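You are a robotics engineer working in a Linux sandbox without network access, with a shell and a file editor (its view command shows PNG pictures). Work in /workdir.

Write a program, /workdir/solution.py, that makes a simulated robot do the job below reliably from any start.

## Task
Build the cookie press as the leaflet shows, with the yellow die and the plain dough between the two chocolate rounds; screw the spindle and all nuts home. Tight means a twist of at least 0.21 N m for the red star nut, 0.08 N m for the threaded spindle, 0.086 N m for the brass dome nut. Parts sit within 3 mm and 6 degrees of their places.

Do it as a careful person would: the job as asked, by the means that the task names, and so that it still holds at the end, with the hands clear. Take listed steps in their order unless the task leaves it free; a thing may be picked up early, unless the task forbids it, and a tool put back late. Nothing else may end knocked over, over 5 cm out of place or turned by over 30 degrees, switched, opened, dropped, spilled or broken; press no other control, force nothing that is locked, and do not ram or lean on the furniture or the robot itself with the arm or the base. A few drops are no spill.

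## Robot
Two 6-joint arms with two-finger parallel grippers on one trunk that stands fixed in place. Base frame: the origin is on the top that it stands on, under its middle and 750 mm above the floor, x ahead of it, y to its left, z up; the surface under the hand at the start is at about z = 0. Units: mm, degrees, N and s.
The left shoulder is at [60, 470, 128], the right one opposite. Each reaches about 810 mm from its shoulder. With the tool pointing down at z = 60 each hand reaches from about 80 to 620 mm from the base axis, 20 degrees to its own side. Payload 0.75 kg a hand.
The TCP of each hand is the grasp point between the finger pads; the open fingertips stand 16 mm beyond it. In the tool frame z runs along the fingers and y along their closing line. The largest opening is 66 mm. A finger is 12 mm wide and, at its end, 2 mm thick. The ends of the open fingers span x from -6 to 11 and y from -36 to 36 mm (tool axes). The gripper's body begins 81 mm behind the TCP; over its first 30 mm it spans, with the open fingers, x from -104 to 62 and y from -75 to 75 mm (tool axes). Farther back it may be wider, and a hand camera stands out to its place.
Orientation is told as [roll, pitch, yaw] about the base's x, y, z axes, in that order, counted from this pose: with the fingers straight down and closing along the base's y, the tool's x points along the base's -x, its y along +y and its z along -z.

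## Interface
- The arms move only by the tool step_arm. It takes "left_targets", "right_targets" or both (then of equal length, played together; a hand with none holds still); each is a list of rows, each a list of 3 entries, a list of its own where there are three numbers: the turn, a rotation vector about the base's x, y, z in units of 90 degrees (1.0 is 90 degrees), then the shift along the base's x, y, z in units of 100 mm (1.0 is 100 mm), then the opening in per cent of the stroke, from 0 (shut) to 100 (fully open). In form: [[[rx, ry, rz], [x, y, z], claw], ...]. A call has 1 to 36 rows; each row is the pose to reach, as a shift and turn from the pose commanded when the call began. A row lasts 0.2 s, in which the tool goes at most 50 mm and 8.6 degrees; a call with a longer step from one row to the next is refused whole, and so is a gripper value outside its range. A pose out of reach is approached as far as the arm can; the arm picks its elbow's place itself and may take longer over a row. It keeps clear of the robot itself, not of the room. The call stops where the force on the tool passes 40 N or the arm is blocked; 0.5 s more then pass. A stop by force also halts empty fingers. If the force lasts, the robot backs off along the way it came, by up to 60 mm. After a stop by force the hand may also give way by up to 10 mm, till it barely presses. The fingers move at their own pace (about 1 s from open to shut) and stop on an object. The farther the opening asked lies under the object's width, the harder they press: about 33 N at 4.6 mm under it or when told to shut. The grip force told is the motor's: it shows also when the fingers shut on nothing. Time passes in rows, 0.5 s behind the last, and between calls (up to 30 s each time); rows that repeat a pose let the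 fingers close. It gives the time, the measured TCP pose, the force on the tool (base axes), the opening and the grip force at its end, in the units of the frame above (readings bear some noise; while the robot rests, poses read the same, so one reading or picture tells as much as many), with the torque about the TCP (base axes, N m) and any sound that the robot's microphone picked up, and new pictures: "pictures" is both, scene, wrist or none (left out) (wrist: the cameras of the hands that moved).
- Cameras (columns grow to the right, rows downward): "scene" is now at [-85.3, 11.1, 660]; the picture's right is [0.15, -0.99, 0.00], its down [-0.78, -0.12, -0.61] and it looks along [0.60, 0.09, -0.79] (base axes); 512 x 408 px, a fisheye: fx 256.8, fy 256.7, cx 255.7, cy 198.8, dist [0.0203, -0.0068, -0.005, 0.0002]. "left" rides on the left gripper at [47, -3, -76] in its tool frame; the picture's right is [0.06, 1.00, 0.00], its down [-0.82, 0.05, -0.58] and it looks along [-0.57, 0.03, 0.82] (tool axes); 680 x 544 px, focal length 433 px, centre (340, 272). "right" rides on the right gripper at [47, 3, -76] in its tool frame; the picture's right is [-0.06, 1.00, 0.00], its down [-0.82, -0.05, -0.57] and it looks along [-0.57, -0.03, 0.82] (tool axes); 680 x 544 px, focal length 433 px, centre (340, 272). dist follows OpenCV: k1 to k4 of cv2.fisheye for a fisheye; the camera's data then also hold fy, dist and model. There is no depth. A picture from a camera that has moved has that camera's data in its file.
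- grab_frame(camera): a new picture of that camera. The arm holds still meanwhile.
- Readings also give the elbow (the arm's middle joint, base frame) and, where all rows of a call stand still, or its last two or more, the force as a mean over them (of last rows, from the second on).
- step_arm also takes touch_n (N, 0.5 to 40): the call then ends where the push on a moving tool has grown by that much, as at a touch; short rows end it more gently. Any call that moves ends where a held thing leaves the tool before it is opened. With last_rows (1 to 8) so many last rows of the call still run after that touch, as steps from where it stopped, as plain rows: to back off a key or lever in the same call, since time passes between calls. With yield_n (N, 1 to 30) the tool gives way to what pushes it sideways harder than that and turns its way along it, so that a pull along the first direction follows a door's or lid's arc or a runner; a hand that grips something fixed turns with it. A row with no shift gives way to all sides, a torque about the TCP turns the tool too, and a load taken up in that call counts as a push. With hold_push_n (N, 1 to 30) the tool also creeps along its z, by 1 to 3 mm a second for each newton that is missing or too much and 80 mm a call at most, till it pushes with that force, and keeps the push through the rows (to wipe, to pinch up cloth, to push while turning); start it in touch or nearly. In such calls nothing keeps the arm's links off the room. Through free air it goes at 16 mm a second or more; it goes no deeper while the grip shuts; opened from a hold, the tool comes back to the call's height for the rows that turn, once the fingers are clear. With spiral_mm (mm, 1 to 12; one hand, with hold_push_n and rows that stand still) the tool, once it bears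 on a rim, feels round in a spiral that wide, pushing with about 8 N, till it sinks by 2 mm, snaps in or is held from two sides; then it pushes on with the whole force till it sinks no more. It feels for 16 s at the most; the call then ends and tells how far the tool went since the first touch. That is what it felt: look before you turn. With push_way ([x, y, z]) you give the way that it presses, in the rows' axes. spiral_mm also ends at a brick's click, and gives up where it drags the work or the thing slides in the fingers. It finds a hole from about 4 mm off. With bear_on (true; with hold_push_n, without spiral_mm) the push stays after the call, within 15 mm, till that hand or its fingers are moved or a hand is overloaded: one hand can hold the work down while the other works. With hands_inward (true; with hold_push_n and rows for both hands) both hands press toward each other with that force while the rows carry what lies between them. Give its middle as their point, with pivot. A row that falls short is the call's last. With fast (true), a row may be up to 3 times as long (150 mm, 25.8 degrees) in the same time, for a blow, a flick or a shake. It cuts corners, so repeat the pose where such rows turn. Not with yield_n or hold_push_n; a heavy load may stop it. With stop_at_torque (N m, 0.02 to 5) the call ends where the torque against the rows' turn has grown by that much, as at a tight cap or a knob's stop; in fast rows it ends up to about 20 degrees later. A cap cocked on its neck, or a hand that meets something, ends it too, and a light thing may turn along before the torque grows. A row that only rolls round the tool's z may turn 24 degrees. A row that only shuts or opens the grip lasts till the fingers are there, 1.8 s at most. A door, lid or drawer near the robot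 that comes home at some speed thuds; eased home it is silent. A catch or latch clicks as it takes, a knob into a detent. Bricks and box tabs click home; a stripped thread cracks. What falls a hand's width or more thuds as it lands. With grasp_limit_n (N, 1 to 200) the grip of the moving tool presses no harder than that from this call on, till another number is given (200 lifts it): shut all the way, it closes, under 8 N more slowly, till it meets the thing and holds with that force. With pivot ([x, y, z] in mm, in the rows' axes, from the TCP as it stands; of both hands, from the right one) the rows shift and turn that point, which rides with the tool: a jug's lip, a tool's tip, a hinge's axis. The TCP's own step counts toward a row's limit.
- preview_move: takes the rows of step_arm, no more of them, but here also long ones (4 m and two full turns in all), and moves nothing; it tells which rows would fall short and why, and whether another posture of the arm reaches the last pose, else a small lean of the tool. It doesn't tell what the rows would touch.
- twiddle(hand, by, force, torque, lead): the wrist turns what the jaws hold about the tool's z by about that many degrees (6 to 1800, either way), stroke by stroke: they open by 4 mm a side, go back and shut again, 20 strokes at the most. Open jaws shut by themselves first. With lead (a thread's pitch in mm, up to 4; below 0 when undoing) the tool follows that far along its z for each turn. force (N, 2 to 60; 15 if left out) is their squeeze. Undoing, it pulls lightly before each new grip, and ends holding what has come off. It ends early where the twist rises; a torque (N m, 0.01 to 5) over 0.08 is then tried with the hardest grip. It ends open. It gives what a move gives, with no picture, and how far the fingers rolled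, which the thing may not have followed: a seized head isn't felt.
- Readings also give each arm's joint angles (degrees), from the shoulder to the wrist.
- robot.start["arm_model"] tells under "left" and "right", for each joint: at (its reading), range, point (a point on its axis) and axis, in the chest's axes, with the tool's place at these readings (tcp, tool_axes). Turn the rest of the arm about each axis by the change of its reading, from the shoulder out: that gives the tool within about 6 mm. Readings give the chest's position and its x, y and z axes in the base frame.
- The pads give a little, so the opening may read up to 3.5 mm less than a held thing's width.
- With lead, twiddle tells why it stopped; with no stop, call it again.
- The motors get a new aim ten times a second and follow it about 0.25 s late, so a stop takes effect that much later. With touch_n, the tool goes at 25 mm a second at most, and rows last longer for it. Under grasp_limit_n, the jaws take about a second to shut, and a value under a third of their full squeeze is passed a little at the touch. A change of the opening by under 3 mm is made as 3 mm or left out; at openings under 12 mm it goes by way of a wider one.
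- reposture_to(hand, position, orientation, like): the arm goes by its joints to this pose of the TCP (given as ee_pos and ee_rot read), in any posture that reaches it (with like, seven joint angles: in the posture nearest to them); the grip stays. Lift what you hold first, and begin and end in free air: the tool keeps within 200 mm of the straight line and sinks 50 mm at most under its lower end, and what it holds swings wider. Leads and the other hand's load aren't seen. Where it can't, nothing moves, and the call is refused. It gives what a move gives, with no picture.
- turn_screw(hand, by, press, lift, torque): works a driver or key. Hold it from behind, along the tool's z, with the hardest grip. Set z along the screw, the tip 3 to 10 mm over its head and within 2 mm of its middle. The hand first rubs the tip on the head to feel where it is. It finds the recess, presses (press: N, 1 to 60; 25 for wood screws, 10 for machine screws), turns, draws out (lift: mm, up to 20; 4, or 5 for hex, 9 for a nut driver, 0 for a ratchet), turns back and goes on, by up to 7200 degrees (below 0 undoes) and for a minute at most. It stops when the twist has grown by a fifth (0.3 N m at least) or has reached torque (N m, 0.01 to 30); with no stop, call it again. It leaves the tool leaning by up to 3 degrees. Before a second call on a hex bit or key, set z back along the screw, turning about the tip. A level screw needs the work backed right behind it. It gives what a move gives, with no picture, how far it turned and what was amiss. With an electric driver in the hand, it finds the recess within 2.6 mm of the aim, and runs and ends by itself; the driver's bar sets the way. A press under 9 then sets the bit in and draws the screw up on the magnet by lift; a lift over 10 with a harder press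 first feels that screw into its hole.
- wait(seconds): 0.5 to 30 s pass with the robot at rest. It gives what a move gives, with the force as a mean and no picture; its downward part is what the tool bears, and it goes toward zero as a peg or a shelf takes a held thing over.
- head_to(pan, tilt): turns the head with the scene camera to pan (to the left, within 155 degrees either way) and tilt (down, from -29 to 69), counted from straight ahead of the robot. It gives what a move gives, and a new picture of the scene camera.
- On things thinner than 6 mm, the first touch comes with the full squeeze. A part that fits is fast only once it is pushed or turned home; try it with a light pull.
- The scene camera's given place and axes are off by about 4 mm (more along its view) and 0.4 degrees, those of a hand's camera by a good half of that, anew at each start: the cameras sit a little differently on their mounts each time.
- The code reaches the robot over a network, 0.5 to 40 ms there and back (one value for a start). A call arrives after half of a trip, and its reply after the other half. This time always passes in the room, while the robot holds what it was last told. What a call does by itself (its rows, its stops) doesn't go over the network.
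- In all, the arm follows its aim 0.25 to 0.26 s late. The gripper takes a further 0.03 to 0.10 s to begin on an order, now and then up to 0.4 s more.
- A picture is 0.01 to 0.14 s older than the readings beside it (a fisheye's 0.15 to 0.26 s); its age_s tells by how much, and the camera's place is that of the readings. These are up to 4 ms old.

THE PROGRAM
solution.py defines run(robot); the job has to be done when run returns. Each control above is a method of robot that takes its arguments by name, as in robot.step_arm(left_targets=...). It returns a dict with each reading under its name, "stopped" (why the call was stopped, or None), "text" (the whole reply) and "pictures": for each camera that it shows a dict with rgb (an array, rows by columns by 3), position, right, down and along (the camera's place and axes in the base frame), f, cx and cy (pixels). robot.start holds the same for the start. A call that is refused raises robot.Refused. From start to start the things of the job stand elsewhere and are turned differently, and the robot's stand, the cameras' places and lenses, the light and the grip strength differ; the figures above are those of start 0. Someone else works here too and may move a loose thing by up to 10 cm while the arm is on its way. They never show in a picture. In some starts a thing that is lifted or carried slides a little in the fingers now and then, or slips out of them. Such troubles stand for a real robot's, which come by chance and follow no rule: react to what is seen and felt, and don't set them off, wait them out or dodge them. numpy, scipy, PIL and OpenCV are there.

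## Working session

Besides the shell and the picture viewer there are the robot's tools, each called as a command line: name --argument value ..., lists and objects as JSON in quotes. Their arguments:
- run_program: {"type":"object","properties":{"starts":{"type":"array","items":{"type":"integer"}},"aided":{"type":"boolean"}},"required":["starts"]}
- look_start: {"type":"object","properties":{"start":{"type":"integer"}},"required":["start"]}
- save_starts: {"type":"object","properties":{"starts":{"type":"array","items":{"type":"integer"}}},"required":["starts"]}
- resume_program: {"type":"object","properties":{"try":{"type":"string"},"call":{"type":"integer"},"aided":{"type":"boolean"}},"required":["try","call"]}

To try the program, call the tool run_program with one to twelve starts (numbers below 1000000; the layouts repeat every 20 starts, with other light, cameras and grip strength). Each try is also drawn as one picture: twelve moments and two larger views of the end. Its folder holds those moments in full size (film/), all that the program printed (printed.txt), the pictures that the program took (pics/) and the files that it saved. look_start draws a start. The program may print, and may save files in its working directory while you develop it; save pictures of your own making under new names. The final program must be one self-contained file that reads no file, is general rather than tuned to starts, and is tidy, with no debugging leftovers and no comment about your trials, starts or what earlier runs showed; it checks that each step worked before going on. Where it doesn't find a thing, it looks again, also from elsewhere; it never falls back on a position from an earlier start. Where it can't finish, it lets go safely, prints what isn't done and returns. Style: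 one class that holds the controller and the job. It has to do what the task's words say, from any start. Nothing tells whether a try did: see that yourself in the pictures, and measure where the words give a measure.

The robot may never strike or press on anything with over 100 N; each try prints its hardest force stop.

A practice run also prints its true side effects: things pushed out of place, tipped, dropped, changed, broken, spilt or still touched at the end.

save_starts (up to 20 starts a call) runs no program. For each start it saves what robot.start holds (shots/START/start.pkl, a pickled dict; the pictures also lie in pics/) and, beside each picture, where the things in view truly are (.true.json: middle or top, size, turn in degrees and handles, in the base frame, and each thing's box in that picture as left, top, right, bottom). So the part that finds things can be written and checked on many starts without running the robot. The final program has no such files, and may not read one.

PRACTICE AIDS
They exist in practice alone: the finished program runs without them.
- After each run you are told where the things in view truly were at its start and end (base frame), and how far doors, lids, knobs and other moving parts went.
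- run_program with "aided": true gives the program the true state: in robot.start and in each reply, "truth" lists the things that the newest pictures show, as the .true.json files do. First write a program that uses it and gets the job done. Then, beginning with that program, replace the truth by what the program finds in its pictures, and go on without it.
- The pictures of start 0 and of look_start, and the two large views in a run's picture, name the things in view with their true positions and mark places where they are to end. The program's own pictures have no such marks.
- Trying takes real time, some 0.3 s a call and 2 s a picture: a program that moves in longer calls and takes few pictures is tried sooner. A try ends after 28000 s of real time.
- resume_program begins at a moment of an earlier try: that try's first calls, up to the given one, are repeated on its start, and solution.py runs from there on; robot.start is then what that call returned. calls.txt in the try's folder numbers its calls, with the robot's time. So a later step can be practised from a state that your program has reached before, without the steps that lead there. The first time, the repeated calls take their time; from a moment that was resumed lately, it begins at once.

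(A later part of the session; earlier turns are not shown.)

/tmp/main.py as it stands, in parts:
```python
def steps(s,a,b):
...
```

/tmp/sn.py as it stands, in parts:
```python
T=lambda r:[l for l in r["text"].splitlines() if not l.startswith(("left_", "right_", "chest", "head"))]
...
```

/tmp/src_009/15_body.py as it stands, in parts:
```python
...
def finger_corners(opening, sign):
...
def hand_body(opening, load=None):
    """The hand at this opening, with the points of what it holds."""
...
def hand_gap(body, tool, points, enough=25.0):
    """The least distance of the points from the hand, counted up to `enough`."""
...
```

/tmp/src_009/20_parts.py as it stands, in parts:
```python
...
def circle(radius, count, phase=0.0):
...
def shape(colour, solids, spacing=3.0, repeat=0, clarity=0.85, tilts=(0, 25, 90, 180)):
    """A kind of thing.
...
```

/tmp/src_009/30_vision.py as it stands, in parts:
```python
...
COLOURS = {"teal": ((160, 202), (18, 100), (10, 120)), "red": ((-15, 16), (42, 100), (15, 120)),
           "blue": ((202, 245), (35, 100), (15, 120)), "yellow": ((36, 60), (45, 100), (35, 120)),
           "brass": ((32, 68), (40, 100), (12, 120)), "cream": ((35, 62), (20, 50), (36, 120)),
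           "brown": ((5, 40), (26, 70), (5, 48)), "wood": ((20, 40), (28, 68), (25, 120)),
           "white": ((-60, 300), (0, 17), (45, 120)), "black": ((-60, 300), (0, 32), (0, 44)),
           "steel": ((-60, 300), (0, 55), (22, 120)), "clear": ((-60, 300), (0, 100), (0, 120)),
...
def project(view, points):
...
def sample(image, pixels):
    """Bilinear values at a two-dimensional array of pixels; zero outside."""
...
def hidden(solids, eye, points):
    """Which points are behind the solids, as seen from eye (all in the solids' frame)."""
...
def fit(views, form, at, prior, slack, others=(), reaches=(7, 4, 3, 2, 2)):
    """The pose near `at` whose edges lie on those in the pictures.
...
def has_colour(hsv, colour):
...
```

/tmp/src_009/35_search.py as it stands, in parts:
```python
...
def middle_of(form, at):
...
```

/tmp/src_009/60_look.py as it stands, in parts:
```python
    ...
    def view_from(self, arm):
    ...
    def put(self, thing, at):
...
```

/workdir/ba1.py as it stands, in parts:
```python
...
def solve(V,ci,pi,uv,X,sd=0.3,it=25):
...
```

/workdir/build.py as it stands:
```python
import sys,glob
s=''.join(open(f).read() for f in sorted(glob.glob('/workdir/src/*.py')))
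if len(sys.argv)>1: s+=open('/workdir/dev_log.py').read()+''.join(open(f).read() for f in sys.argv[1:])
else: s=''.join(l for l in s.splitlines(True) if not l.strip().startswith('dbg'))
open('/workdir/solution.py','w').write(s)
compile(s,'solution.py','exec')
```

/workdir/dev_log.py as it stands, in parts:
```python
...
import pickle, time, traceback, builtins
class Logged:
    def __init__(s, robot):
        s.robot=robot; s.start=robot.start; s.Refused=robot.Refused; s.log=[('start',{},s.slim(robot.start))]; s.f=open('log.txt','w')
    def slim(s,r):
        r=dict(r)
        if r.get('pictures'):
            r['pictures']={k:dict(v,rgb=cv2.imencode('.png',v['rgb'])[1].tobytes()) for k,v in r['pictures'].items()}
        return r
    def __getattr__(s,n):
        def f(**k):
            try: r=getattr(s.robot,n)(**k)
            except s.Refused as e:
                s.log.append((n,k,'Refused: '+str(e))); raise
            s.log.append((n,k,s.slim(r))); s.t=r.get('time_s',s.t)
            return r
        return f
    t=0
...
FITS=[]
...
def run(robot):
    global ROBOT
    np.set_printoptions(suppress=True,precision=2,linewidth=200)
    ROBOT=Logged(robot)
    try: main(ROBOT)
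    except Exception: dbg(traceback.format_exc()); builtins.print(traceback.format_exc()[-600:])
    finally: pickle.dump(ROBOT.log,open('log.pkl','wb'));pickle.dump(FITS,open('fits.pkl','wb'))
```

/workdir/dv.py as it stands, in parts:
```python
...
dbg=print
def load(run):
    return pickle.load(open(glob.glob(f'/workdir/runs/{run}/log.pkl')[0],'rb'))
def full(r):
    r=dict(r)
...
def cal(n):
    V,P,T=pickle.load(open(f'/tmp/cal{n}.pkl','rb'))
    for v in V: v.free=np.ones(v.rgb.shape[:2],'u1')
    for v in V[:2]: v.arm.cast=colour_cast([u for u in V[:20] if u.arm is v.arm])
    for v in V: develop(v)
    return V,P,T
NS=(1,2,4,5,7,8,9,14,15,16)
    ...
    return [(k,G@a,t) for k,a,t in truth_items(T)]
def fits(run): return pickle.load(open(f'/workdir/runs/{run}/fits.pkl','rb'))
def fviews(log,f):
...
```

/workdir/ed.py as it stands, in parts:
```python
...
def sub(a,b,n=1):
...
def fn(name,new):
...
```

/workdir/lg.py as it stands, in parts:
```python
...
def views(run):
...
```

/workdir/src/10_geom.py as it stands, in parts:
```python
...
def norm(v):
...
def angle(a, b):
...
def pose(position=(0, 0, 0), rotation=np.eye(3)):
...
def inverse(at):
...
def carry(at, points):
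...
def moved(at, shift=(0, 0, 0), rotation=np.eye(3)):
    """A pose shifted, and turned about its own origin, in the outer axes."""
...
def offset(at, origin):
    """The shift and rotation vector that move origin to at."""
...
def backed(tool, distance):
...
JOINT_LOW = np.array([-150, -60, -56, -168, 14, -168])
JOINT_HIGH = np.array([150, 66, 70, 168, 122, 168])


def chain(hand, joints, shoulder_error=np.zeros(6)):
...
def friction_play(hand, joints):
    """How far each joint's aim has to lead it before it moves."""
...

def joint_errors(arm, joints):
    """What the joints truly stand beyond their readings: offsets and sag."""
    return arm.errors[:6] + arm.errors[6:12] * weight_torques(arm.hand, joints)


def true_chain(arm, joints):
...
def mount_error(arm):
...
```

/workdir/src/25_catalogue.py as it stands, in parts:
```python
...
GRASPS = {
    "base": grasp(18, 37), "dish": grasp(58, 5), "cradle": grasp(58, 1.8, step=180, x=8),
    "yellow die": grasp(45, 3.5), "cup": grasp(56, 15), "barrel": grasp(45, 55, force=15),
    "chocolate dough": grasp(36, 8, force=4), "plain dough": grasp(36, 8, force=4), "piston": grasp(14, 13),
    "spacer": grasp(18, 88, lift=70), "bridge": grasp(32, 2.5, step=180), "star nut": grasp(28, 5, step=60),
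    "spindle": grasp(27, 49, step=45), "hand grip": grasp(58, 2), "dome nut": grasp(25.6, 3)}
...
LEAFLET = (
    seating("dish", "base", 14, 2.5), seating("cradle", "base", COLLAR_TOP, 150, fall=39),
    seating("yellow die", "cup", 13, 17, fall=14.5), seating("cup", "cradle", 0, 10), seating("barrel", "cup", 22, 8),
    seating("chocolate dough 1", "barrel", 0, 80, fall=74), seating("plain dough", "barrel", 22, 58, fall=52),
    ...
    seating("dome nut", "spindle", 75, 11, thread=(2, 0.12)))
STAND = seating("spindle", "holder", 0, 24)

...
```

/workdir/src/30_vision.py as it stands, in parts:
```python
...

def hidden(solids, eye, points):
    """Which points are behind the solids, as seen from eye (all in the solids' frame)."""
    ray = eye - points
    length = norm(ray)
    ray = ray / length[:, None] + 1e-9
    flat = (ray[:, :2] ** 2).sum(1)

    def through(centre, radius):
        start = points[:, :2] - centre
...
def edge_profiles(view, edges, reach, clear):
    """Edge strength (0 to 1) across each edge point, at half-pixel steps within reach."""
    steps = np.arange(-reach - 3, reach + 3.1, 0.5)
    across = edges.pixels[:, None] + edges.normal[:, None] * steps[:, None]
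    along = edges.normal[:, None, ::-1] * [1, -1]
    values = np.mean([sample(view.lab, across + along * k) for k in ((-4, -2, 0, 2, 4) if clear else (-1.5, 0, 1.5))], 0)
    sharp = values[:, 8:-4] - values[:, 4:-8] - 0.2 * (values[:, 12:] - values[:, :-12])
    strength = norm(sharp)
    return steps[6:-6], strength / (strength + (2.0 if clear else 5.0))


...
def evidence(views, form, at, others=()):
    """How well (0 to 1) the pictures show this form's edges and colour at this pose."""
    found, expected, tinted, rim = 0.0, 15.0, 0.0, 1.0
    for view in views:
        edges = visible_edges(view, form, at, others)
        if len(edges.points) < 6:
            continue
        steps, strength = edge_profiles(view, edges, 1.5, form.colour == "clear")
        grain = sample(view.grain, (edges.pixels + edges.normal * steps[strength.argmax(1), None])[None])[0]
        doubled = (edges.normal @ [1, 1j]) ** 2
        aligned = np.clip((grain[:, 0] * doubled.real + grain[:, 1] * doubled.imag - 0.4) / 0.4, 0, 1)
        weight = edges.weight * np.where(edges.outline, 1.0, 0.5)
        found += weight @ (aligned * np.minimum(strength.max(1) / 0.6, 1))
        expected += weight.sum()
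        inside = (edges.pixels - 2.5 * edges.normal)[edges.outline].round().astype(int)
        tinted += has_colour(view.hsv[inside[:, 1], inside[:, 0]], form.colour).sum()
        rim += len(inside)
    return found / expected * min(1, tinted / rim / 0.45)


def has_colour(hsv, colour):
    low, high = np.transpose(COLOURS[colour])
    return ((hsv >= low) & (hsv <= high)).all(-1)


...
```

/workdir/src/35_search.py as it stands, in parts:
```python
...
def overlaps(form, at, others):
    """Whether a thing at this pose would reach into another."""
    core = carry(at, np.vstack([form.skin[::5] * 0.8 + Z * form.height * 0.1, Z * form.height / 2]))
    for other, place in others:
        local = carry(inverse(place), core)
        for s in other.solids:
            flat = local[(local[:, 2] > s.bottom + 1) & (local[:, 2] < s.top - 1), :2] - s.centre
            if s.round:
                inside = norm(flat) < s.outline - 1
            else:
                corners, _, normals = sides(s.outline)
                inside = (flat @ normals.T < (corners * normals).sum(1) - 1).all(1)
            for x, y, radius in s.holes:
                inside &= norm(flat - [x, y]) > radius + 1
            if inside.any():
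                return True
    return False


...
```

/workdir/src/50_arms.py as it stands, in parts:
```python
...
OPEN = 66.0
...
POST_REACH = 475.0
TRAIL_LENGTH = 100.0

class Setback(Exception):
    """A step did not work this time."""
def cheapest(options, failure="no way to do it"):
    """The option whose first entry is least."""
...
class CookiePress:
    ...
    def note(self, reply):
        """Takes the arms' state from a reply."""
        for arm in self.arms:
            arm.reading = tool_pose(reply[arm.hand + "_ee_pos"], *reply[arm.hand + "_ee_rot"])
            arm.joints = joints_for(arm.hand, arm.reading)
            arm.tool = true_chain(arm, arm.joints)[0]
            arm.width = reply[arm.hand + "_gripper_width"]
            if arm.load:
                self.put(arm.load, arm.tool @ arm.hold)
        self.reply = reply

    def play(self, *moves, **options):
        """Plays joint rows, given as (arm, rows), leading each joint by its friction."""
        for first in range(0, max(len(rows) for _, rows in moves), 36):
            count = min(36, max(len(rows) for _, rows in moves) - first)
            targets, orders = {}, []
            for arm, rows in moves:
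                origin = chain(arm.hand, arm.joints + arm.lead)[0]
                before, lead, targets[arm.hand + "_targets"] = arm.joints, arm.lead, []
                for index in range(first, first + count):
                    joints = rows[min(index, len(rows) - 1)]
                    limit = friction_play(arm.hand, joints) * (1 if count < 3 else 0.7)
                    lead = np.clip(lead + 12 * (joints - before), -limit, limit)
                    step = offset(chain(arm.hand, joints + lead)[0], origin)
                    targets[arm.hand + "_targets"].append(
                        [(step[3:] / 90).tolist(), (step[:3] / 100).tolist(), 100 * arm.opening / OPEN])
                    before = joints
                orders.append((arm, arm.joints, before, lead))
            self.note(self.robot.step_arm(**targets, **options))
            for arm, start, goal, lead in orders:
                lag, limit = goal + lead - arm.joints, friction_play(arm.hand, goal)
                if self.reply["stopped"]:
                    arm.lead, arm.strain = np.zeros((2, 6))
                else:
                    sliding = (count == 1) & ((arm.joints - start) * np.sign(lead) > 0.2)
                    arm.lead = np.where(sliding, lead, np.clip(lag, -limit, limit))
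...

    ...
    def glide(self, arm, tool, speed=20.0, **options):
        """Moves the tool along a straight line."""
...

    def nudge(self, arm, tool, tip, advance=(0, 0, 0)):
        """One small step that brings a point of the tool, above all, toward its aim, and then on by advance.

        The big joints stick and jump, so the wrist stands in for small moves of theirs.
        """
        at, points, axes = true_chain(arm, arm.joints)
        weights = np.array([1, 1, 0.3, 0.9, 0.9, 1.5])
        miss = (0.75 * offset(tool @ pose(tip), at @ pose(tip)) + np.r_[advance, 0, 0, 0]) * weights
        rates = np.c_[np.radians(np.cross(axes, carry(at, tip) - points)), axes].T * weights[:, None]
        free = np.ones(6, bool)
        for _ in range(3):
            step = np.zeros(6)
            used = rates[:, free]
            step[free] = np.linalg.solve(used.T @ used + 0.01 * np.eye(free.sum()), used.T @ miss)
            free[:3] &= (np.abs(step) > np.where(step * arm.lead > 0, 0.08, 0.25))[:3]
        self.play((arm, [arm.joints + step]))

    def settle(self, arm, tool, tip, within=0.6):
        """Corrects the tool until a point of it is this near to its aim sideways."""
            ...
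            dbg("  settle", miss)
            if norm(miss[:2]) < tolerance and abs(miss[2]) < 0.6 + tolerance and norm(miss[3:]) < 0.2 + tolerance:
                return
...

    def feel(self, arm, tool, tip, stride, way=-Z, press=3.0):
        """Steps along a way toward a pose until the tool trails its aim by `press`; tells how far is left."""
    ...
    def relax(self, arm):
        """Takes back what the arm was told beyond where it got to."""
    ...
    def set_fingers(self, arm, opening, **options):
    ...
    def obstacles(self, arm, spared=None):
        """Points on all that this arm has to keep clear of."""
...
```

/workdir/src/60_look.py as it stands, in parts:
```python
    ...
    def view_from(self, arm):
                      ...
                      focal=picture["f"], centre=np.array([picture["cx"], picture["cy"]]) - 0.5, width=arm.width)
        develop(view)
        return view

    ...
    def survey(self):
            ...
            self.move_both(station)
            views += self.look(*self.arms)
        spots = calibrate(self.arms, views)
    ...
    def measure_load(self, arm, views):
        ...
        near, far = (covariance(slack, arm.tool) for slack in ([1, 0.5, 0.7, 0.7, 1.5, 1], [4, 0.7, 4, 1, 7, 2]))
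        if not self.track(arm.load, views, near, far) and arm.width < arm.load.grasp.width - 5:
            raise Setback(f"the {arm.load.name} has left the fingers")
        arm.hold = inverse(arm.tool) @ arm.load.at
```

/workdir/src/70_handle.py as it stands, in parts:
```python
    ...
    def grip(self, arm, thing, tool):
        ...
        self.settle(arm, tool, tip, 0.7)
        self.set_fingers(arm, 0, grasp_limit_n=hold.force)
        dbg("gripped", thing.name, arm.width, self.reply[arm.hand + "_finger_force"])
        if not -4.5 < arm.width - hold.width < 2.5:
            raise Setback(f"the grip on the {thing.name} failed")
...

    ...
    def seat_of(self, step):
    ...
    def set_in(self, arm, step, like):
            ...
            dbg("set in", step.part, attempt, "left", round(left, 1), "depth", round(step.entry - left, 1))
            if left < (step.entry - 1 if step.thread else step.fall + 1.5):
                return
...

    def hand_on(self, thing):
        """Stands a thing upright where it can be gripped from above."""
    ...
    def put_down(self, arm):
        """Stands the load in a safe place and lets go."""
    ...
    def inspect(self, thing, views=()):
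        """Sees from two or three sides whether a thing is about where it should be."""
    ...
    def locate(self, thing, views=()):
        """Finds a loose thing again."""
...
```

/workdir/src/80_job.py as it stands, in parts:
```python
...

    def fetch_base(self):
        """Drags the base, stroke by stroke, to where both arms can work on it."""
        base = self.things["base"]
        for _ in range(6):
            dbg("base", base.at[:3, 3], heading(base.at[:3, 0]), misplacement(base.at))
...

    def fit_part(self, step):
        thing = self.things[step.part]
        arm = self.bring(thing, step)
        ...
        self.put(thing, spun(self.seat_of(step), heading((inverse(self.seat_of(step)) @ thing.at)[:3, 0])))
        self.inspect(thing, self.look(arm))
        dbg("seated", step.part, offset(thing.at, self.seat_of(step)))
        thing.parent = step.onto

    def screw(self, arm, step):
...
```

```bash
cd /workdir; ls runs/011_start7 runs/011_start7/film runs/012_start4; cat runs/011_start7/log.txt | cut -c1-200 | head -120
```

```text
runs/011_start7:
calls.txt
film
film.png
fits.pkl
log.pkl
log.txt
pics
printed.txt
solution.py
state4.pkl
state5.pkl

runs/011_start7/film:
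00_0s.png
01_21s.png
02_49s.png
03_73s.png
04_127s.png
05_168s.png
06_203s.png
07_269s.png
08_319s.png
09_380s.png
10_472s.png
11_529s.png

runs/012_start4:
calls.txt
film
film.png
log.txt
pics
printed.txt
solution.py
[0 0s] STATE 4 call 0
[0 0s]   option left -20 0.55 0.76 [-54.  42. -34.  -4.  61.   7.] [-74.   1.  17.  -7.  51.  18.]
[0 0s]   option left 20 0.81 0.61 [-58.  43. -35.   9.  64. 149.] [-67.  17.  -5. -20.  84. -65.]
[0 0s]   option left -30 0.47 0.65 [-54.  35. -19.  -6.  43.   9.] [-72.  -4.  26. -14.  38.  24.]
[0 0s]   option left 30 0.73 0.93 [ -48.   39.  -25.  -25.   54. -128.] [ -69.   -3.   26.  -23.   41. -137.]
[0 0s]   option right -10 0.49 0.62 [ 51.  37. -28.  -1.  71.   7.] [ 82.  34. -35.  -8.  85.  51.]
[0 0s]   option right 10 0.72 0.9 [ 48.  38. -29.   7.  74. 137.] [ 75.  38. -40.  10.  91. 104.]
[0 0s]   option right -20 0.44 0.81 [ 52.  30. -14.  -3.  54.   8.] [ 77.  24. -16.   5.  63. -16.]
[0 0s]   option right 20 0.68 0.83 [  57.   36.  -23.  -18.   67. -117.] [ 87.  37. -38. -20.  90. -95.]
[0 0s] travel right 18 2 [ 51.  34. -31.  -1.  77.   7.]
[2 478s] fit barrel 0.65 [ 0.15 -0.31 -0.02  0.04 -0.03  0.  ] [410.78 -33.17   9.27]
[4 481s]   feel [  3.05   3.37 -16.46   0.25  -0.24   0.28] 0.0 [0.3, 0.8, 2.8] 58.6
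[5 481s]   feel [ 1.57  2.63 -8.78  0.04 -0.03  0.18] 0.0 [-0.3, 0.2, 2.0] 58.6
[6 482s]   feel [ 0.2   1.41 -0.04  0.25 -0.24  0.18] 0.0 [-2.6, -1.5, 2.0] 58.6
[6 482s]   settle [ 0.2   1.41 -0.04  0.25 -0.24  0.18]
[7 483s]   settle [ 0.21  0.44  0.95 -0.03 -0.24  0.15]
[8 485s] gripped barrel 44.2 12.7
[9 487s] travel right 18 2 [ 82.  35. -41.  -8.  90.  50.]
[11 491s] fit barrel 0.73 [ 0.39 -0.27  0.1  -0.05 -0.17  0.02] [169.4   62.87 106.95]
[11 491s] travel right 18 1 [ 83.  41. -50.  -8.  94.  51.]
[13 494s] fit barrel 0.67 [ 0.17  0.28  0.13  0.15 -0.08 -0.01] [149.68  82.68  84.93]
[13 494s] travel right 18 2 [ 80.  29. -30.  -7.  85.  49.]
[15 497s] fit barrel 0.66 [ 0.27 -0.02  0.06  0.1  -0.26  0.02] [171.72  39.55  85.23]
[15 497s] fit cup 0.8 [-0.41 -0.32 -0.23  0.02  0.01  0.  ] [161.09  60.21  50.89]
[15 497s] travel right 18 2 [ 81.  34. -38.  -7.  87.  50.]
[16 501s]   settle [ 0.63  1.32 -1.16  0.3   0.09  0.23]
[17 501s]   settle [-0.03 -3.01 -1.55 -0.6   0.23  0.11]
[18 502s]   settle [ 0.29  0.55 -0.85  0.17  0.12  0.11]
[19 503s]   feel [ 0.34  1.63 -4.66  0.39  0.14 -0.05] 0.0 [0.7, 3.3, 2.8] 44.2
[20 504s]   feel [ 0.16  1.54 -1.66  0.47  0.19 -0.14] 0.0 [-0.3, 3.9, 1.8] 44.2
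[21 504s]   feel [ 0.52  1.33 -0.26  0.39  0.14 -0.05] 0.0 [1.0, 2.4, 1.9] 44.2
[22 505s]   feel [-0.55 -0.92 -0.16 -0.21  0.35 -0.12] 0.0 [1.4, 7.4, 6.9] 44.2
[22 505s] set in barrel 0 left 0.2 depth 7.8
[26 510s] travel right 18 2 [ 72.  11.   4.  18.  49. -36.]
[28 516s] fit barrel 0.8 [0.55 0.62 0.3  0.44 0.07 0.09] [161.52  61.01  73.19]
[28 516s] seated barrel [0.55 0.62 0.3  0.42 0.09 5.35]
[28 516s] STATE 5 call 28
[28 516s]   option left -30 0.81 0.72 [-64.  51. -39.  -8.  47.  15.] [-80.   1.  30.  16.  30. -29.]
[28 516s]   option left 30 0.95 0.94 [ -61.   52.  -41.  -19.   52. -144.] [-63.  25.  -5. -27.  84. -54.]
[28 516s]   option left -40 0.68 0.87 [-60.  48. -29. -31.  38.  48.] [-62.   3.  32. -53.  38.  88.]
[28 516s]   option left 40 0.84 1.04 [ -60.   47.  -27.  -32.   37. -130.] [-61.   3.  32. -53.  38. -90.]
[28 516s]   option right -10 0.49 0.79 [51. 17. 17. -1. 47.  7.] [ 78.  32. -22.   2.  70.  -9.]
[28 516s]   option right 10 0.49 1.08 [50. 29. -3.  1. 75.  4.] [  82.   33.  -24.   -7.   74. -133.]
[28 516s]   option right -20 0.56 0.7 [51. 12. 26. -4. 33.  9.] [ 78.  25.  -9.   4.  54. -11.]
[28 516s]   option right 20 0.52 1.05 [ 49.  36. -14.   2.  88.   4.] [ 73.  28. -12.  16.  61. 131.]
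[28 516s] travel right 18 1 [51. 11. 15. -1. 54.  6.]
[30 521s] fit chocolate dough 1 0.68 [ 0.23 -0.29 -0.07  0.   -0.    0.  ] [ 332.06 -138.98    9.82]
[32 524s]   feel [  2.79   2.47 -19.32  -0.04   0.2    0.21] 0.0 [0.7, 1.6, 1.8] 49.9
[33 524s]   feel [  1.76   2.31 -10.69  -0.03   0.2    0.21] 0.0 [-1.0, 1.5, 3.0] 49.9
[34 525s]   feel [ 0.57  0.95 -2.84  0.04  0.13  0.22] 0.0 [1.2, 1.4, 3.2] 49.9
[35 526s]   feel [ 0.38  0.51 -0.94 -0.1   0.13 -0.5 ] 0.5 [-0.3, 1.0, 3.1] 49.9
[36 526s]   feel [-0.    0.63  1.08 -0.1  -0.01 -0.22] 0.0 [-0.6, 1.1, 2.1] 49.9
[36 526s]   settle [-0.    0.63  1.08 -0.1  -0.01 -0.22]
[37 529s] gripped chocolate dough 1 30.2 0.1
[37 529s] Traceback (most recent call last):
  File "solution.py", line 1654, in run
    try: main(ROBOT)
         ~~~~^^^^^^^
  File "solution.py", line 1666, in main
    steps(s,4,16)
    ~~~~~^^^^^^^^
  File "solution.py", line 1660, in steps
    s.fetch_base() if k<0 else s.fit_part(LEAFLET[k])
                               ~~~~~~~~~~^^^^^^^^^^^^
  File "solution.py", line 1584, in fit_part
    arm = self.bring(thing, step)
  File "solution.py", line 1470, in bring
    self.lift(plan, thing)
    ~~~~~~~~~^^^^^^^^^^^^^
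  File "solution.py", line 1475, in lift
    self.grip(plan.arm, thing, plan.pick)
    ~~~~~~~~~^^^^^^^^^^^^^^^^^^^^^^^^^^^^
  File "solution.py", line 1390, in grip
    raise Setback(f"the grip on the {thing.name} failed")
<run_path>.Setback: the grip on the chocolate dough 1 failed
```

View /workdir/start0/pics/000_scene.png

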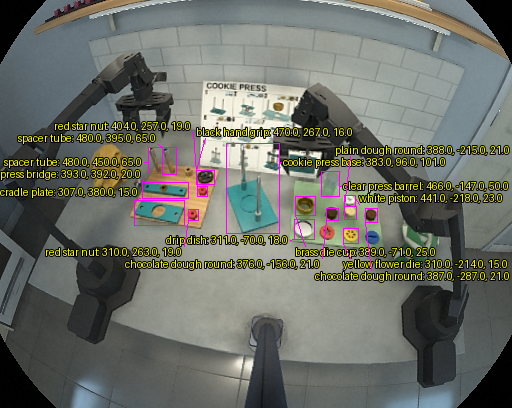

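```bash
cd /workdir; cat runs/013_start7/log.txt | cut -c1-220 | head -40; grep -n "rgb\|\.lab\|\.hsv\|\.grain" src/*.py | cut -c1-150
```

```text
[0 0s] travel right 18 1 [50. 18.  4.  0. 68.  5.]
[2 477s] fit chocolate dough 1 0.69 [ 0.52 -0.13  0.    0.    0.    0.  ] [ 332.35 -138.82    9.89]
[4 479s]   feel [  0.84   1.92 -15.64   0.36  -0.27   0.23] 0.0 [0.0, 0.8, 2.7] 49.7
[5 480s]   feel [ 0.41  1.72 -7.91  0.22 -0.27  0.13] 0.0 [-0.1, 0.7, 2.1] 49.7
[6 480s]   feel [ 0.31  0.56 -0.1  -0.56  0.08 -0.07] 0.0 [-0.7, 1.4, 3.0] 49.7
[6 480s]   settle [ 0.31  0.56 -0.1  -0.56  0.08 -0.07]
[7 483s] gripped chocolate dough 1 31.7 3.3
[8 485s] wait 31.7 3.3
[9 486s] wait 31.7 3.2
[10 488s] wait 31.7 3.3
[11 489s] look 31.7 3.6
[13 490s] up 31.7 3.3
[15 500s] up 31.7 3.0
[19 504s] travel right 18 1 [42. 10. 17.  0. 64. -2.]
[21 507s] fit plain dough 0.73 [ 0.42 -0.46  0.09  0.   -0.    0.  ] [ 336.1  -210.63    9.51]
[23 509s]   feel [ -0.99   0.78 -19.87   0.17   0.24  -0.27] 0.2 [0.3, 0.8, 2.1] 49.7
[24 510s]   feel [ 2.13  1.89 -9.81  0.39 -0.4   0.13] 0.0 [-0.5, 0.4, 2.0] 49.7
[25 511s]   feel [ 1.11  0.36 -1.77  0.18 -0.33 -0.06] 0.0 [1.0, 1.1, 2.5] 49.7
[26 511s]   feel [-0.42  0.75  0.83  0.1   0.17  0.13] 0.0 [0.1, -0.3, 3.0] 49.7
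[26 511s]   settle [-0.42  0.75  0.83  0.1   0.17  0.13]
[27 512s]   settle [-0.2   0.33  1.03  0.03  0.1   0.23]
[28 514s] gripped plain dough 34.1 1.3
[29 516s] wait 30.7 2.1
[30 517s] wait 31.2 4.5
[31 519s] wait 31.2 3.7
[32 519s] look 31.2 4.1
[34 521s] up 31.2 3.8
[36 530s] up 31.2 4.0
[40 536s] travel right 18 1 [ 33.   3.  26.   0.  61. -12.]
[42 538s] fit chocolate dough 2 0.69 [ 0.33 -0.34 -0.    0.   -0.   -0.  ] [ 340.2  -282.65    9.64]
[44 540s]   feel [  0.51   1.39 -18.25  -0.16   0.19  -0.17] 0.0 [1.0, 0.5, 2.8] 50.2
[45 541s]   feel [ -0.42   0.68 -10.19   0.13  -0.1   -0.06] 0.0 [0.8, 0.9, 2.6] 50.2
[46 542s]   feel [ 0.17  0.05 -1.85 -0.16 -0.1   0.14] 0.0 [1.2, 1.0, 2.1] 50.2
[47 542s]   feel [-0.64 -0.04 -0.14 -0.16 -0.1   0.14] 0.0 [0.2, 0.6, 3.1] 50.2
[47 542s]   settle [-0.64 -0.04 -0.14 -0.16 -0.1   0.14]
[48 545s] gripped chocolate dough 2 30.5 5.3
[48 545s] the grip on the chocolate dough 2 failed
[49 546s] wait 30.5 5.0
[50 548s] wait 30.5 4.9
[51 550s] wait 30.5 4.6
src/30_vision.py:119:    values = np.mean([sample(view.lab, across + along * k) for k in ((-4, -2, 0, 2, 4) if clear else (-1.5, 0, 1.5))], 0)
src/30_vision.py:169:        grain = sample(view.grain, (edges.pixels + edges.normal * steps[strength.argmax(1), None])[None])[0]
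src/30_vision.py:176:        tinted += has_colour(view.hsv[inside[:, 1], inside[:, 0]], form.colour).sum()
src/30_vision.py:191:    rgb = (view.rgb / (255 * arm.cast)).astype(np.float32)
src/30_vision.py:192:    view.lab = cv2.cvtColor(rgb, cv2.COLOR_RGB2Lab)
src/30_vision.py:193:    hsv = cv2.cvtColor(cv2.GaussianBlur(rgb, (0, 0), 0.8), cv2.COLOR_RGB2HSV)
src/30_vision.py:194:    view.hsv = np.dstack([(hsv[..., 0] + 60) % 360 - 60, 100 * hsv[..., 1:]]).astype(np.int16)
src/30_vision.py:195:    smooth = cv2.GaussianBlur(view.lab, (0, 0), 0.8)
src/30_vision.py:199:    view.grain = tensor[..., :2] / (tensor[..., 2:] + 1e-6)
src/30_vision.py:201:    ridges = np.clip((view.grain[::2, ::2] @ circle(1, 8).T - 0.3) / 0.5, 0, 1) * (contrast ** 2 / (contrast ** 2 + 9))[..., None
src/30_vision.py:203:    free = np.ones(view.rgb.shape[:2], np.uint8)
src/30_vision.py:223:    pixels = np.vstack([view.rgb[::8, ::8][view.free[::8, ::8] > 0] for view in views]).astype(float)
src/35_search.py:57:        tint = cv2.dilate(has_colour(view.hsv[::2, ::2], form.colour).astype(np.uint8), np.ones((5, 5)))
src/35_search.py:150:        mask = np.dstack([view.free, view.free * has_colour(view.hsv, colour)])
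src/40_calib.py:18:    blur = Record(camera=np.mean([v.mount for v in views], 0), lab=np.mean([v.lab for v in views], 0),
src/40_calib.py:44:        keys, marks = sift.detectAndCompute(cv2.cvtColor(view.rgb, cv2.COLOR_RGB2GRAY), view.free)
src/60_look.py:11:        view = Record(arm=arm, joints=arm.joints, mount=inverse(arm.reading) @ camera, rgb=picture["rgb"],
```

```bash
cd /workdir; cp -r src /tmp/src_ctx4; cat > /tmp/e1.py <<'EOF'
from ed import *
# 1 memory
fn('develop','''
def orient(view):
    """Gives a view its true camera pose and the mask of what the fingers leave free."""
    view.tool = true_chain(view.arm, view.joints)[0]
    view.camera = view.tool @ mount_error(view.arm) @ view.mount
    free = np.ones(view.rgb.shape[:2], np.uint8)
    for sign in (1, -1):
        corners = project(view, carry(view.tool, finger_corners(view.width, sign)))
        cv2.fillConvexPoly(free, cv2.convexHull(corners.astype(np.int32)), 0)
    view.free = cv2.erode(free, np.ones((13, 13)), borderValue=0)
    return view


def develop(view):
    """Turns a view's picture into its colours, the grain of its edges and their strength by direction."""
    rgb, view.rgb = (view.rgb / (255 * view.arm.cast)).astype(np.float32), None
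    lab = cv2.cvtColor(rgb, cv2.COLOR_RGB2Lab)
    hsv = cv2.cvtColor(cv2.GaussianBlur(rgb, (0, 0), 0.8), cv2.COLOR_RGB2HSV)
    smooth = cv2.GaussianBlur(lab, (0, 0), 0.8)
    slope = cv2.Scharr(smooth, -1, 1, 0, scale=1 / 16) + 1j * cv2.Scharr(smooth, -1, 0, 1, scale=1 / 16)
    doubled = (slope ** 2).sum(2)
    tensor = cv2.GaussianBlur(np.dstack([doubled.real, doubled.imag, np.abs(doubled)]), (0, 0), 1.0)
    grain, contrast = tensor[..., :2] / (tensor[..., 2:] + 1e-6), tensor[::2, ::2, 2:]
    ridges = np.clip((grain[::2, ::2] @ circle(1, 8).T - 0.3) / 0.5, 0, 1) * contrast / (contrast + 9)
    view.hsv = np.dstack([(hsv[..., 0] + 60) % 360 / 2, 100 * hsv[..., 1:]]).astype(np.uint8)
    view.lab, view.grain = (100 * lab).astype(np.int16), (100 * grain).astype(np.int8)
    view.ridges = (255 * ridges).astype(np.uint8)
    return view
''')
sub("strength = norm(sharp)\n","strength = norm(sharp) / 100\n")
sub("        grain = sample(view.grain, (edges.pixels + edges.normal * steps[strength.argmax(1), None])[None])[0]\n",
    "        grain = pixels_of(view.grain, edges.pixels + edges.normal * steps[strength.argmax(1), None]) / 100\n")
sub("""        inside = (edges.pixels - 2.5 * edges.normal)[edges.outline].round().astype(int)
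        tinted += has_colour(view.hsv[inside[:, 1], inside[:, 0]], form.colour).sum()
""","""        inside = (edges.pixels - 2.5 * edges.normal)[edges.outline]
        tinted += has_colour(pixels_of(view.hsv, inside), form.colour).sum()
""")
sub("def hidden(solids","def pixels_of(image, pixels):\n    return image[tuple(pixels.round().astype(int).T[::-1])]\n\n\ndef hidden(solids")
sub("    low, high = np.transpose(COLOURS[colour])\n","    low, high = ((np.transpose(COLOURS[colour]) + [60, 0, 0]) // [2, 1, 1]).astype(np.uint8)\n")
sub("""    blur = Record(camera=np.mean([v.mount for v in views], 0), lab=np.mean([v.lab for v in views], 0),
                  focal=views[0].focal, centre=views[0].centre, free=np.ones_like(views[0].free))
    return -fit([blur],""","""    blur = Record(**vars(views[0]))
    blur.camera, blur.free = np.mean([view.mount for view in views], 0), np.ones_like(blur.free)
    blur.rgb = sum(view.rgb / len(views) for view in views)
    return -fit([develop(blur)],""")
fn('look','''
    def snap(self, *arms):
        """An undeveloped view from each of these hands, taken at rest."""
        self.play(*[(arm, [arm.joints]) for arm in arms], pictures="wrist")
        return [self.view_from(arm) for arm in arms]

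    def look(self, arm):
        return [develop(view) for view in self.snap(arm)]
''')
sub("""        view = Record(arm=arm, joints=arm.joints, mount=inverse(arm.reading) @ camera, rgb=picture["rgb"],
                      focal=picture["f"], centre=np.array([picture["cx"], picture["cy"]]) - 0.5, width=arm.width)
        develop(view)
        return view
""","""        return orient(Record(arm=arm, joints=arm.joints, mount=inverse(arm.reading) @ camera, rgb=picture["rgb"],
                             focal=picture["f"], centre=np.array([picture["cx"], picture["cy"]]) - 0.5, width=arm.width))
""")
sub("views += self.look(*self.arms)","views += self.snap(*self.arms)")
sub("            develop(view)\n        self.move_both","            develop(orient(view))\n        self.move_both")
# 3,4,5
sub("TRAIL_LENGTH = 100.0","TRAIL_LENGTH = 160.0")
sub("""    for other, place in others:
        local = carry(inverse(place), core)
""","""    for other, place in others:
        if norm(middle_of(other, place) - core[-1]) < 9:
            return True
        local = carry(inverse(place), core)
""")
sub('"dish": grasp(58, 5)','"dish": grasp(58, 8)')
# 6
fn('grasp','''
def grasp(width, floor, force=200, shut=0, step=15, x=0, lift=50):
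    """How a part is held: its width there, the fingertips' height on it, the squeeze and the opening asked.

    step is the turn between the ways to hold it, x is the place along it,
    and lift is how far it is first drawn straight up.
    """
    return Record(width=width, floor=floor, force=force, shut=shut, step=step, x=x, lift=lift)
''')
sub('"chocolate dough": grasp(36, 8, force=4), "plain dough": grasp(36, 8, force=4), "piston": grasp(14, 13),\n    "spacer"','"chocolate dough": grasp(36, 8, force=4, shut=31), "plain dough": grasp(36, 8, force=4, shut=31),\n    "piston": grasp(14, 13), "spacer"')
sub("self.set_fingers(arm, 0, grasp_limit_n=hold.force)","self.set_fingers(arm, hold.shut, grasp_limit_n=hold.force)")
sub("if not -4.5 < arm.width - hold.width < 2.5:","if not -6.5 < arm.width - hold.width < 2.5:")
sub("arm.width < arm.load.grasp.width - 5:","arm.width < arm.load.grasp.width - 7:")
# 2
fn('nudge','''
    def nudge(self, arm, tool, tip, advance=(0, 0, 0)):
        """One small step that brings a point of the tool, above all, toward its aim, and then on by advance.

        The big joints stick and jump, so the wrist stands in for small moves of theirs.
        """
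        at, points, axes = true_chain(arm, arm.joints)
        weights = np.array([1, 1, 0.4, 0.9, 0.9, 1.5])
        miss = (0.75 * offset(tool @ pose(tip), at @ pose(tip)) + np.r_[advance, 0, 0, 0]) * weights
        rates = np.c_[np.radians(np.cross(axes, carry(at, tip) - points)), axes].T * weights[:, None]
        options = []
        for big in product((0, 1), repeat=3):
            used = rates * (big + (1, 1, 1))
            step = np.linalg.solve(used.T @ used + 0.01 * np.eye(6), used.T @ miss)
            jumps = JOINT_JUMPS * np.where(step * arm.lead > 0, 0.6, 1)
            options.append((norm(used @ step - miss) ** 2 + ((used * jumps) ** 2).sum(), step))
        self.play((arm, [arm.joints + cheapest(options)[1]]))
''')
sub("JOINT_HIGH = np.array([150, 66, 70, 168, 122, 168])\n","JOINT_HIGH = np.array([150, 66, 70, 168, 122, 168])\nJOINT_JUMPS = np.array([0.12, 0.12, 0.25, 0, 0, 0])\n")
EOF
./py /tmp/e1.py; cat exp/fric.py | head -50
```

```text
from dv import *
def series(run):
    log=load(run);out=[]
    for h in HANDS:
        rd=lambda r:tool_pose(r[h+'_ee_pos'],*r[h+'_ee_rot'])
        C=rd(log[0][2]);q0=joints_for(h,C);c0=q0
        for i,(nm,a,r) in enumerate(log):
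            if i==0 or isinstance(r,str): continue
            if nm=='twiddle' and a['hand']==h or r.get('stopped'): break
            if nm!='step_arm' or h+'_targets' not in a: continue
            rows=[joints_for(h,moved(C,100*np.array(w[1]),turn(90*np.array(w[0])))) for w in a[h+'_targets']]
            w=a[h+'_targets'][-1];C=moved(C,100*np.array(w[1]),turn(90*np.array(w[0])));c=rows[-1];q=joints_for(h,rd(r))
            out.append(Record(h=h,i=i,n=len(rows),c=c,q=q,dc=c-c0,dq=q-q0,last=c-(rows[-2] if len(rows)>1 else c0),tq=weight_torques(h,q)));q0=q;c0=c
    return out
if __name__=='__main__':
  ims=[]
  for run in sys.argv[1:]:
    S=series(run)
    for h in HANDS:
      for j in range(6):
        im=np.full((300,310,3),255,'u1')
        for y in range(-3,4): cv2.line(im,(0,150-y*50),(310,150-y*50),(200,200,200))
        for s in S:
            if s.h!=h: continue
            x=s.tq[j]*(25,25,50,100,100,300)[j]+(0 if j in(1,2) else 150) if j in(1,2,3,4) else s.i*300/S[-1].i
            d=s.dq[j] if s.n==1 else s.last[j]
            cv2.circle(im,(int(x),int(150-50*(s.c-s.q)[j])),1 if s.n==1 else 2,(0,0,255) if d>.08 else (255,0,0) if d<-.08 else (150,150,150),-1)
        ims.append(im)
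  mont(ims,'v/a.png',6,labels=[i%6 for i in range(len(ims))])
```

```bash
cd /workdir; cat > /tmp/e2.py <<'EOF'
from ed import *
sub("""                    limit = friction_play(arm.hand, joints) * (1 if count < 3 else 0.7)
                    lead = np.clip(lead + 12 * (joints - before), -limit, limit)
""","""                    lead = next_lead(lead, joints - before, friction_play(arm.hand, joints), count == 1)
""")
sub("def joint_errors(arm","""def next_lead(lead, step, play, single):
    \"\"\"The lead for a step of the joints, be it a single one or a row of a longer move.\"\"\"
    if not step.any():
        return np.clip(lead, -play, play)
    if single:
        return np.where(np.abs(step) > 0.03, 0.85 * np.sign(step) * play, np.clip(lead, -0.4 * play, 0.4 * play))
    return np.clip(lead + 12 * step, -0.7 * play, 0.7 * play)


def joint_errors(arm""")
sub("norm(miss[3:]) < 0.2 + tolerance:","norm(miss[3:]) < 0.4 + tolerance:")
sub("""            if arm.load:
                self.put(arm.load, arm.tool @ arm.hold)
""","""            if "left the tool" in (reply.get("stopped") or ""):
                arm.load = None
            if arm.load:
                self.put(arm.load, arm.tool @ arm.hold)
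""")
sub("""            raise Setback(f"the {arm.load.name} has left the fingers")
""","""            arm.load = None
            raise Setback("the part has left the fingers")
""")
sub("if left < (step.entry - 1 if step.thread else step.fall + 1.5):","if left < (step.entry - 1 if step.thread else step.fall + step.slack):")
fn('seating','''
def seating(part, onto, height, entry, x=0.0, fall=0.0, slack=4.0, thread=None):
    """A part's place on another.

    It enters `entry` above that place and is let go `fall` above it, where the hand can go no
    deeper, or up to `slack` higher.  thread is a screw's pitch and the twist to give it.
    """
    return Record(part=part, onto=onto, place=pose((x, 0, height)), entry=entry, fall=fall, slack=slack, thread=thread)
''')
sub('seating("dish", "base", 14, 2.5)','seating("dish", "base", 14, 2.5, slack=6)')
sub('fall=14.5)','fall=14.5, slack=1.5)')
sub('''    def fit_part(self, step):
''','''    def persist(self, action, step):
        """Tries a step again and again, sorting things out in between."""
        for attempt in range(6):
            try:
                if attempt == 0 or not self.recover(step):
                    action(step)
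                return
            except (Setback, self.robot.Refused) as setback:
                dbg("SETBACK", step.part, setback)
                trouble = setback
        raise Setback(trouble)

    def recover(self, step):
        """Frees the hands and finds a step's things again; tells whether the step is done after all."""
        self.free_hands()
        thing = self.things[step.part]
        self.locate(thing)
        if step.onto is None:
            return False
        root = self.things[step.onto]
        while root.parent:
            root = self.things[root.parent]
        self.locate(root)
        return not step.thread and self.accept(thing, step)

    def free_hands(self):
        for arm in self.arms:
            self.relax(arm)
            if arm.load:
                self.draw_out(arm)
                self.put_down(arm)
            elif arm.opening < OPEN and not arm.parked:
                self.set_fingers(arm, arm.width + 8)
                if hand_gap(hand_body(OPEN), arm.tool, self.obstacles(arm)) < 5:
                    self.glide(arm, backed(arm.tool, 35), 12)

    def accept(self, thing, step):
        """Counts a part as fitted if it is on its seat, and tells whether it is."""
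        local = inverse(self.seat_of(step)) @ thing.at
        dbg("seated", step.part, local[:3, 3], round(angle(local[:3, 2], Z), 1))
        if norm(local[:2, 3]) < 3.5 and abs(local[2, 3]) < 3.5 and angle(local[:3, 2], Z) < 6:
            thing.parent = step.onto
        return thing.parent is not None

    def fit_part(self, step):
''')
sub('''        self.inspect(thing, self.look(arm))
        dbg("seated", step.part, offset(thing.at, self.seat_of(step)))
        thing.parent = step.onto
''','''        if not (self.inspect(thing, self.look(arm)) and self.accept(thing, step)):
            raise Setback(f"the {thing.name} is not on its seat")
''')
sub('''    def fetch_base(self):''','''    def fetch_base(self, step):''')
sub('''        base = self.things["base"]
''','''        base = self.things[step.part]
''')
sub('STAND = seating','FOOTING = seating("base", None, 0, 0)\nSTAND = seating')
sub('''    def hand_on(self''','''    def draw_out(self, arm):
        """Raises the load straight up until it is clear of all else."""
        body, points = hand_body(arm.width, carry(arm.hold, arm.load.form.skin)), self.obstacles(arm)
        rises = [rise for rise in range(0, 170, 5) if hand_gap(body, moved(arm.tool, Z * rise), points) < 2]
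        if rises:
            self.feel(arm, moved(arm.tool, Z * (max(rises) + 12)), arm.hold[:3, 3], 7, Z, press=8)

    def hand_on(self''')
EOF
./py /tmp/e2.py
python - <<'EOF'
import re
s=open('/workdir/dev_log.py').read()
s=s.replace("""        s.robot=robot; s.start=robot.start; s.Refused=robot.Refused; s.log=[('start',{},s.slim(robot.start))]; s.f=open('log.txt','w')
""","""        s.robot=robot; s.start=robot.start; s.Refused=robot.Refused; s.log=Stream('log.pkl'); s.log.append(('start',{},s.slim(robot.start))); s.f=open('log.txt','w'); s.t=robot.start['time_s']
""").replace("class Logged:","""class Stream:
    def __init__(s,n): s.name=n; s.f=None; s.n=0
    def append(s,x):
        s.f=s.f or open(s.name,'wb'); pickle.dump(x,s.f); s.f.flush(); s.n+=1
    def __len__(s): return s.n
class Logged:""").replace("FITS=[]","FITS=Stream('fits.pkl')").replace("""    finally: pickle.dump(ROBOT.log,open('log.pkl','wb'));pickle.dump(FITS,open('fits.pkl','wb'))
""","""    import resource; dbg('END cpu',round(time.process_time()),'MB',resource.getrusage(0).ru_maxrss//1024)
""").replace("builtins.print(traceback.format_exc()[-600:])","builtins.print(traceback.format_exc()[-200:])")
open('/workdir/dev_log.py','w').write(s)
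s=open('/workdir/dv.py').read()
s=s.replace("""def load(run):
    return pickle.load(open(glob.glob(f'/workdir/runs/{run}/log.pkl')[0],'rb'))
""","""def unstream(p):
    f=open(p,'rb');out=[]
    try:
        while True: out.append(pickle.load(f))
    except Exception: pass
    return out[0] if isinstance(out[0],list) else out
def load(run): return unstream(glob.glob(f'/workdir/runs/{run}/log.pkl')[0])
""").replace("def fits(run): return pickle.load(open(f'/workdir/runs/{run}/fits.pkl','rb'))","def fits(run): return unstream(f'/workdir/runs/{run}/fits.pkl')").replace("    for v in V: develop(v)\n","    for v in V: r=v.rgb;develop(orient(v));v.rgb=r\n")
open('/workdir/dv.py','w').write(s)
EOF
cat exp/det.py; cat exp/dry.py; ls /tmp/cal*.pkl
```

```text
from dv import *
ORDER=['base','cradle','bridge','cup','hand grip','yellow die','red die','blue die','dish','chocolate dough','chocolate dough','plain dough','star nut','star nut','piston','dome nut','spacer','spacer','barrel','holder','spindle']
def work(n):
    V,P,T=cal(n);I=truth(n,T);O=[];out=[];tiles=grid(range(220,560,TILE),range(-400,640,TILE),[0])
    for k in ORDER:
        f=FORMS[k];t=time.time();c=[]
        for tilt in {'piston':(0,25),'star nut':(0,25),'spindle':(90,0)}.get(k,(0,)): c+=candidates(V,f,tiles,tilt,O)
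        c.sort(key=lambda h:-h[0])
        if not c: out.append((k,0,0,99,0,0,None));continue
        s,a=c[0];tr=[x for kk,x,_ in I if kk==k]
        err=min([norm(middle_of(f,a)[:2]-x[:2,3]) for x in tr],default=0)
        false=max([s2 for s2,b in c if all(norm(middle_of(f,b)-middle_of(f,x))>25 for x in tr+[a]*(not tr))],default=0)
        O.append((f,a));out.append((k,s,false,err,angle(a[:3,2],Z),time.time()-t,a))
    return n,out
from multiprocessing import Pool
R=dict(Pool(2).map(work,[int(a) for a in sys.argv[1:]] or NS,1));pickle.dump(R,open('/tmp/det.pkl','wb'))
print(list(R))
for i,k in enumerate(ORDER):
    print('%-11s'%k[:11],' '.join('%2d/%2d%-7s'%(100*o[i][1],100*o[i][2],('!%d'%o[i][3] if o[i][3]>2 else '')+('t%d'%o[i][4] if o[i][4]>1.5 else '')) for o in R.values()),'%.1fs'%np.mean([o[i][5] for o in R.values()]))
def main(robot):
    global polish
    import sys
    n=int(sys.argv[1]);s=CookiePress(robot);F=pickle.load(open(f'/tmp/w{n}.pkl','rb'));s.fixtures=np.vstack(F);s.leaflet=F[1]
    for o in pickle.load(open('/tmp/det.pkl','rb'))[n]:
        k=o[0];names=[x.part for x in LEAFLET if x.part.startswith(k) and x.part not in s.things] or [k];at=o[6].copy();at[2,3]-=wrap(lowest(FORMS[k],at),10)*(angle(at[:3,2],Z)<2)
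        s.things[names[0]]=Record(name=names[0],form=FORMS[k],grasp=GRASPS.get(k),at=at,parent=None)
    polish=lambda v,f,at,*a,**k:(1,at);CookiePress.search=lambda *a:True
    s.move_both(PARKING_POSE);s.fetch_base();dbg_state(s,0)
    s.screw=lambda *a:0
    for st in LEAFLET: s.fit_part(st)
/tmp/cal1.pkl
/tmp/cal107.pkl
/tmp/cal116.pkl
/tmp/cal14.pkl
/tmp/cal15.pkl
/tmp/cal16.pkl
/tmp/cal2.pkl
/tmp/cal4.pkl
/tmp/cal5.pkl
/tmp/cal7.pkl
/tmp/cal8.pkl
/tmp/cal9.pkl
```

```bash
cd /workdir; sed -i 's/s.fetch_base();/s.fetch_base(FOOTING);/' exp/dry.py; python build.py exp/dry.py && time ./py fake.py 4; grep -v "  \(feel\|settle\|option\)\|fit \|travel" /tmp/log.txt | tail -12 | cut -c1-160; time ./py exp/det.py 5 2
python mk.py 16 009_start7:4:12
```

```text
~^^^^^^^^^^^^^^^^^^^^^^^^^^^^
  File "/workdir/solution.py", line 1411, in grip
    raise Setback(f"something is in the way to the {thing.name}")
solution.Setback: something is in the way to the dish

    arm = self.bring(thing, step)
  File "/workdir/solution.py", line 1496, in bring
    self.lift(plan, thing)
    ~~~~~~~~~^^^^^^^^^^^^^
  File "/workdir/solution.py", line 1501, in lift
    self.grip(plan.arm, thing, plan.pick)
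    ~~~~~~~~~^^^^^^^^^^^^^^^^^^^^^^^^^^^^
  File "/workdir/solution.py", line 1411, in grip
    raise Setback(f"something is in the way to the {thing.name}")
solution.Setback: something is in the way to the dish

[71 73s] END cpu 21 MB 164
[5, 2]
base        89/25        88/18        24.1s
cradle      90/46t6      91/51        10.0s
bridge      93/50        95/49        9.7s
cup         93/56        92/40        0.9s
hand grip   79/26        78/20        1.3s
yellow die  94/21        94/39        0.6s
red die     94/33        94/36        0.7s
blue die    94/ 0        92/ 0        0.5s
dish        89/42        91/40        1.3s
chocolate d 93/26        91/ 0        0.7s
chocolate d 93/26        91/13        0.8s
plain dough 91/14        86/36        0.8s
star nut    88/ 4        84/ 0        2.4s
star nut    87/ 6        83/ 4t21     2.4s
piston      85/37        78/42t22     4.2s
dome nut    83/27        82/30        0.8s
spacer      81/37        79/37        1.2s
spacer      81/37        77/37        1.3s
barrel      70/42        70/37        1.4s
holder      82/29        71/37        0.9s
spindle     54/33t89     50/32t89     23.6s
runs/009_start7 4 call 286 (add the resumed calls) t 473
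real	0m21.005s
user	0m20.351s
sys	0m0.220s

real	1m32.489s
user	3m0.577s
sys	0m0.751s
```

resume_program --try "009_start7" --call 286

```text
start 7: the program ran to its end; ended at 2484 s after 918 calls; force stops 0; side effects: none; picture: runs/014_start7/film.png
truly, at the start (base frame, mm): cookie press base middle [266.0, 104.0, 101.0], turned 117.0 degrees; drip dish middle [250.0, -73.0, 18.0], turned -87.0 degrees; cradle plate middle [265.0, 392.0, 15.0], turned -90.0 degrees; brass die cup middle [328.0, -69.0, 25.0], turned -87.0 degrees; yellow flower die middle [257.0, -217.0, 15.0], turned -87.0 degrees; clear press barrel middle [410.0, -36.0, 50.0], turned 133.0 degrees; chocolate dough round middle [331.0, -141.0, 21.0], turned -87.0 degrees; plain dough round middle [335.0, -213.0, 21.0], turned -87.0 degrees; chocolate dough round middle [338.0, -285.0, 21.0], turned -87.0 degrees; white piston middle [425.0, -139.0, 23.0], turned 15.0 degrees; spacer tube middle [430.0, 450.0, 65.0], turned -90.0 degrees; spacer tube middle [430.0, 395.0, 65.0], turned -90.0 degrees; press bridge middle [343.0, 392.0, 20.0], turned -90.0 degrees; black hand grip middle [420.0, 267.0, 16.0], turned -90.0 degrees; red star nut middle [260.0, 263.0, 19.0], turned -90.0 degrees; red star nut middle [322.0, 263.0, 19.0], turned -90.0 degrees
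truly, at the end (base frame, mm): cookie press base middle [162.0, 60.0, 101.0], turned -179.0 degrees; cradle plate middle [162.0, 59.0, 57.0], turned 1.0 degrees; brass die cup middle [162.0, 59.0, 67.0], turned -106.0 degrees; clear press barrel middle [162.0, 59.0, 114.0], turned 116.0 degrees; chocolate dough round middle [162.0, 58.0, 85.0], turned -55.0 degrees; plain dough round middle [335.0, -213.0, 21.0], turned -87.0 degrees; chocolate dough round middle [338.0, -285.0, 21.0], turned -87.0 degrees; white piston middle [425.0, -139.0, 23.0], turned 15.0 degrees; spacer tube middle [430.0, 450.0, 65.0], turned -90.0 degrees; spacer tube middle [430.0, 395.0, 65.0], turned -90.0 degrees; press bridge middle [343.0, 392.0, 20.0], turned -90.0 degrees; black hand grip middle [420.0, 267.0, 16.0], turned -90.0 degrees; red star nut middle [260.0, 263.0, 19.0], turned -90.0 degrees; red star nut middle [322.0, 263.0, 19.0], turned -90.0 degrees; threaded spindle middle [430.0, 330.0, 53.0], turned -90.0 degrees; brass dome nut middle [430.0, -267.0, 21.0], turned -49.0 degrees
                                ~~~~~~~~~^^^^^^^^^^^^^^^^^^^^^^^
  File "solution.py", line 1625, in persist
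    raise Setback(trouble)
<run_path>.Setback: the chocolate dough 1 is nowhere to be seen
```

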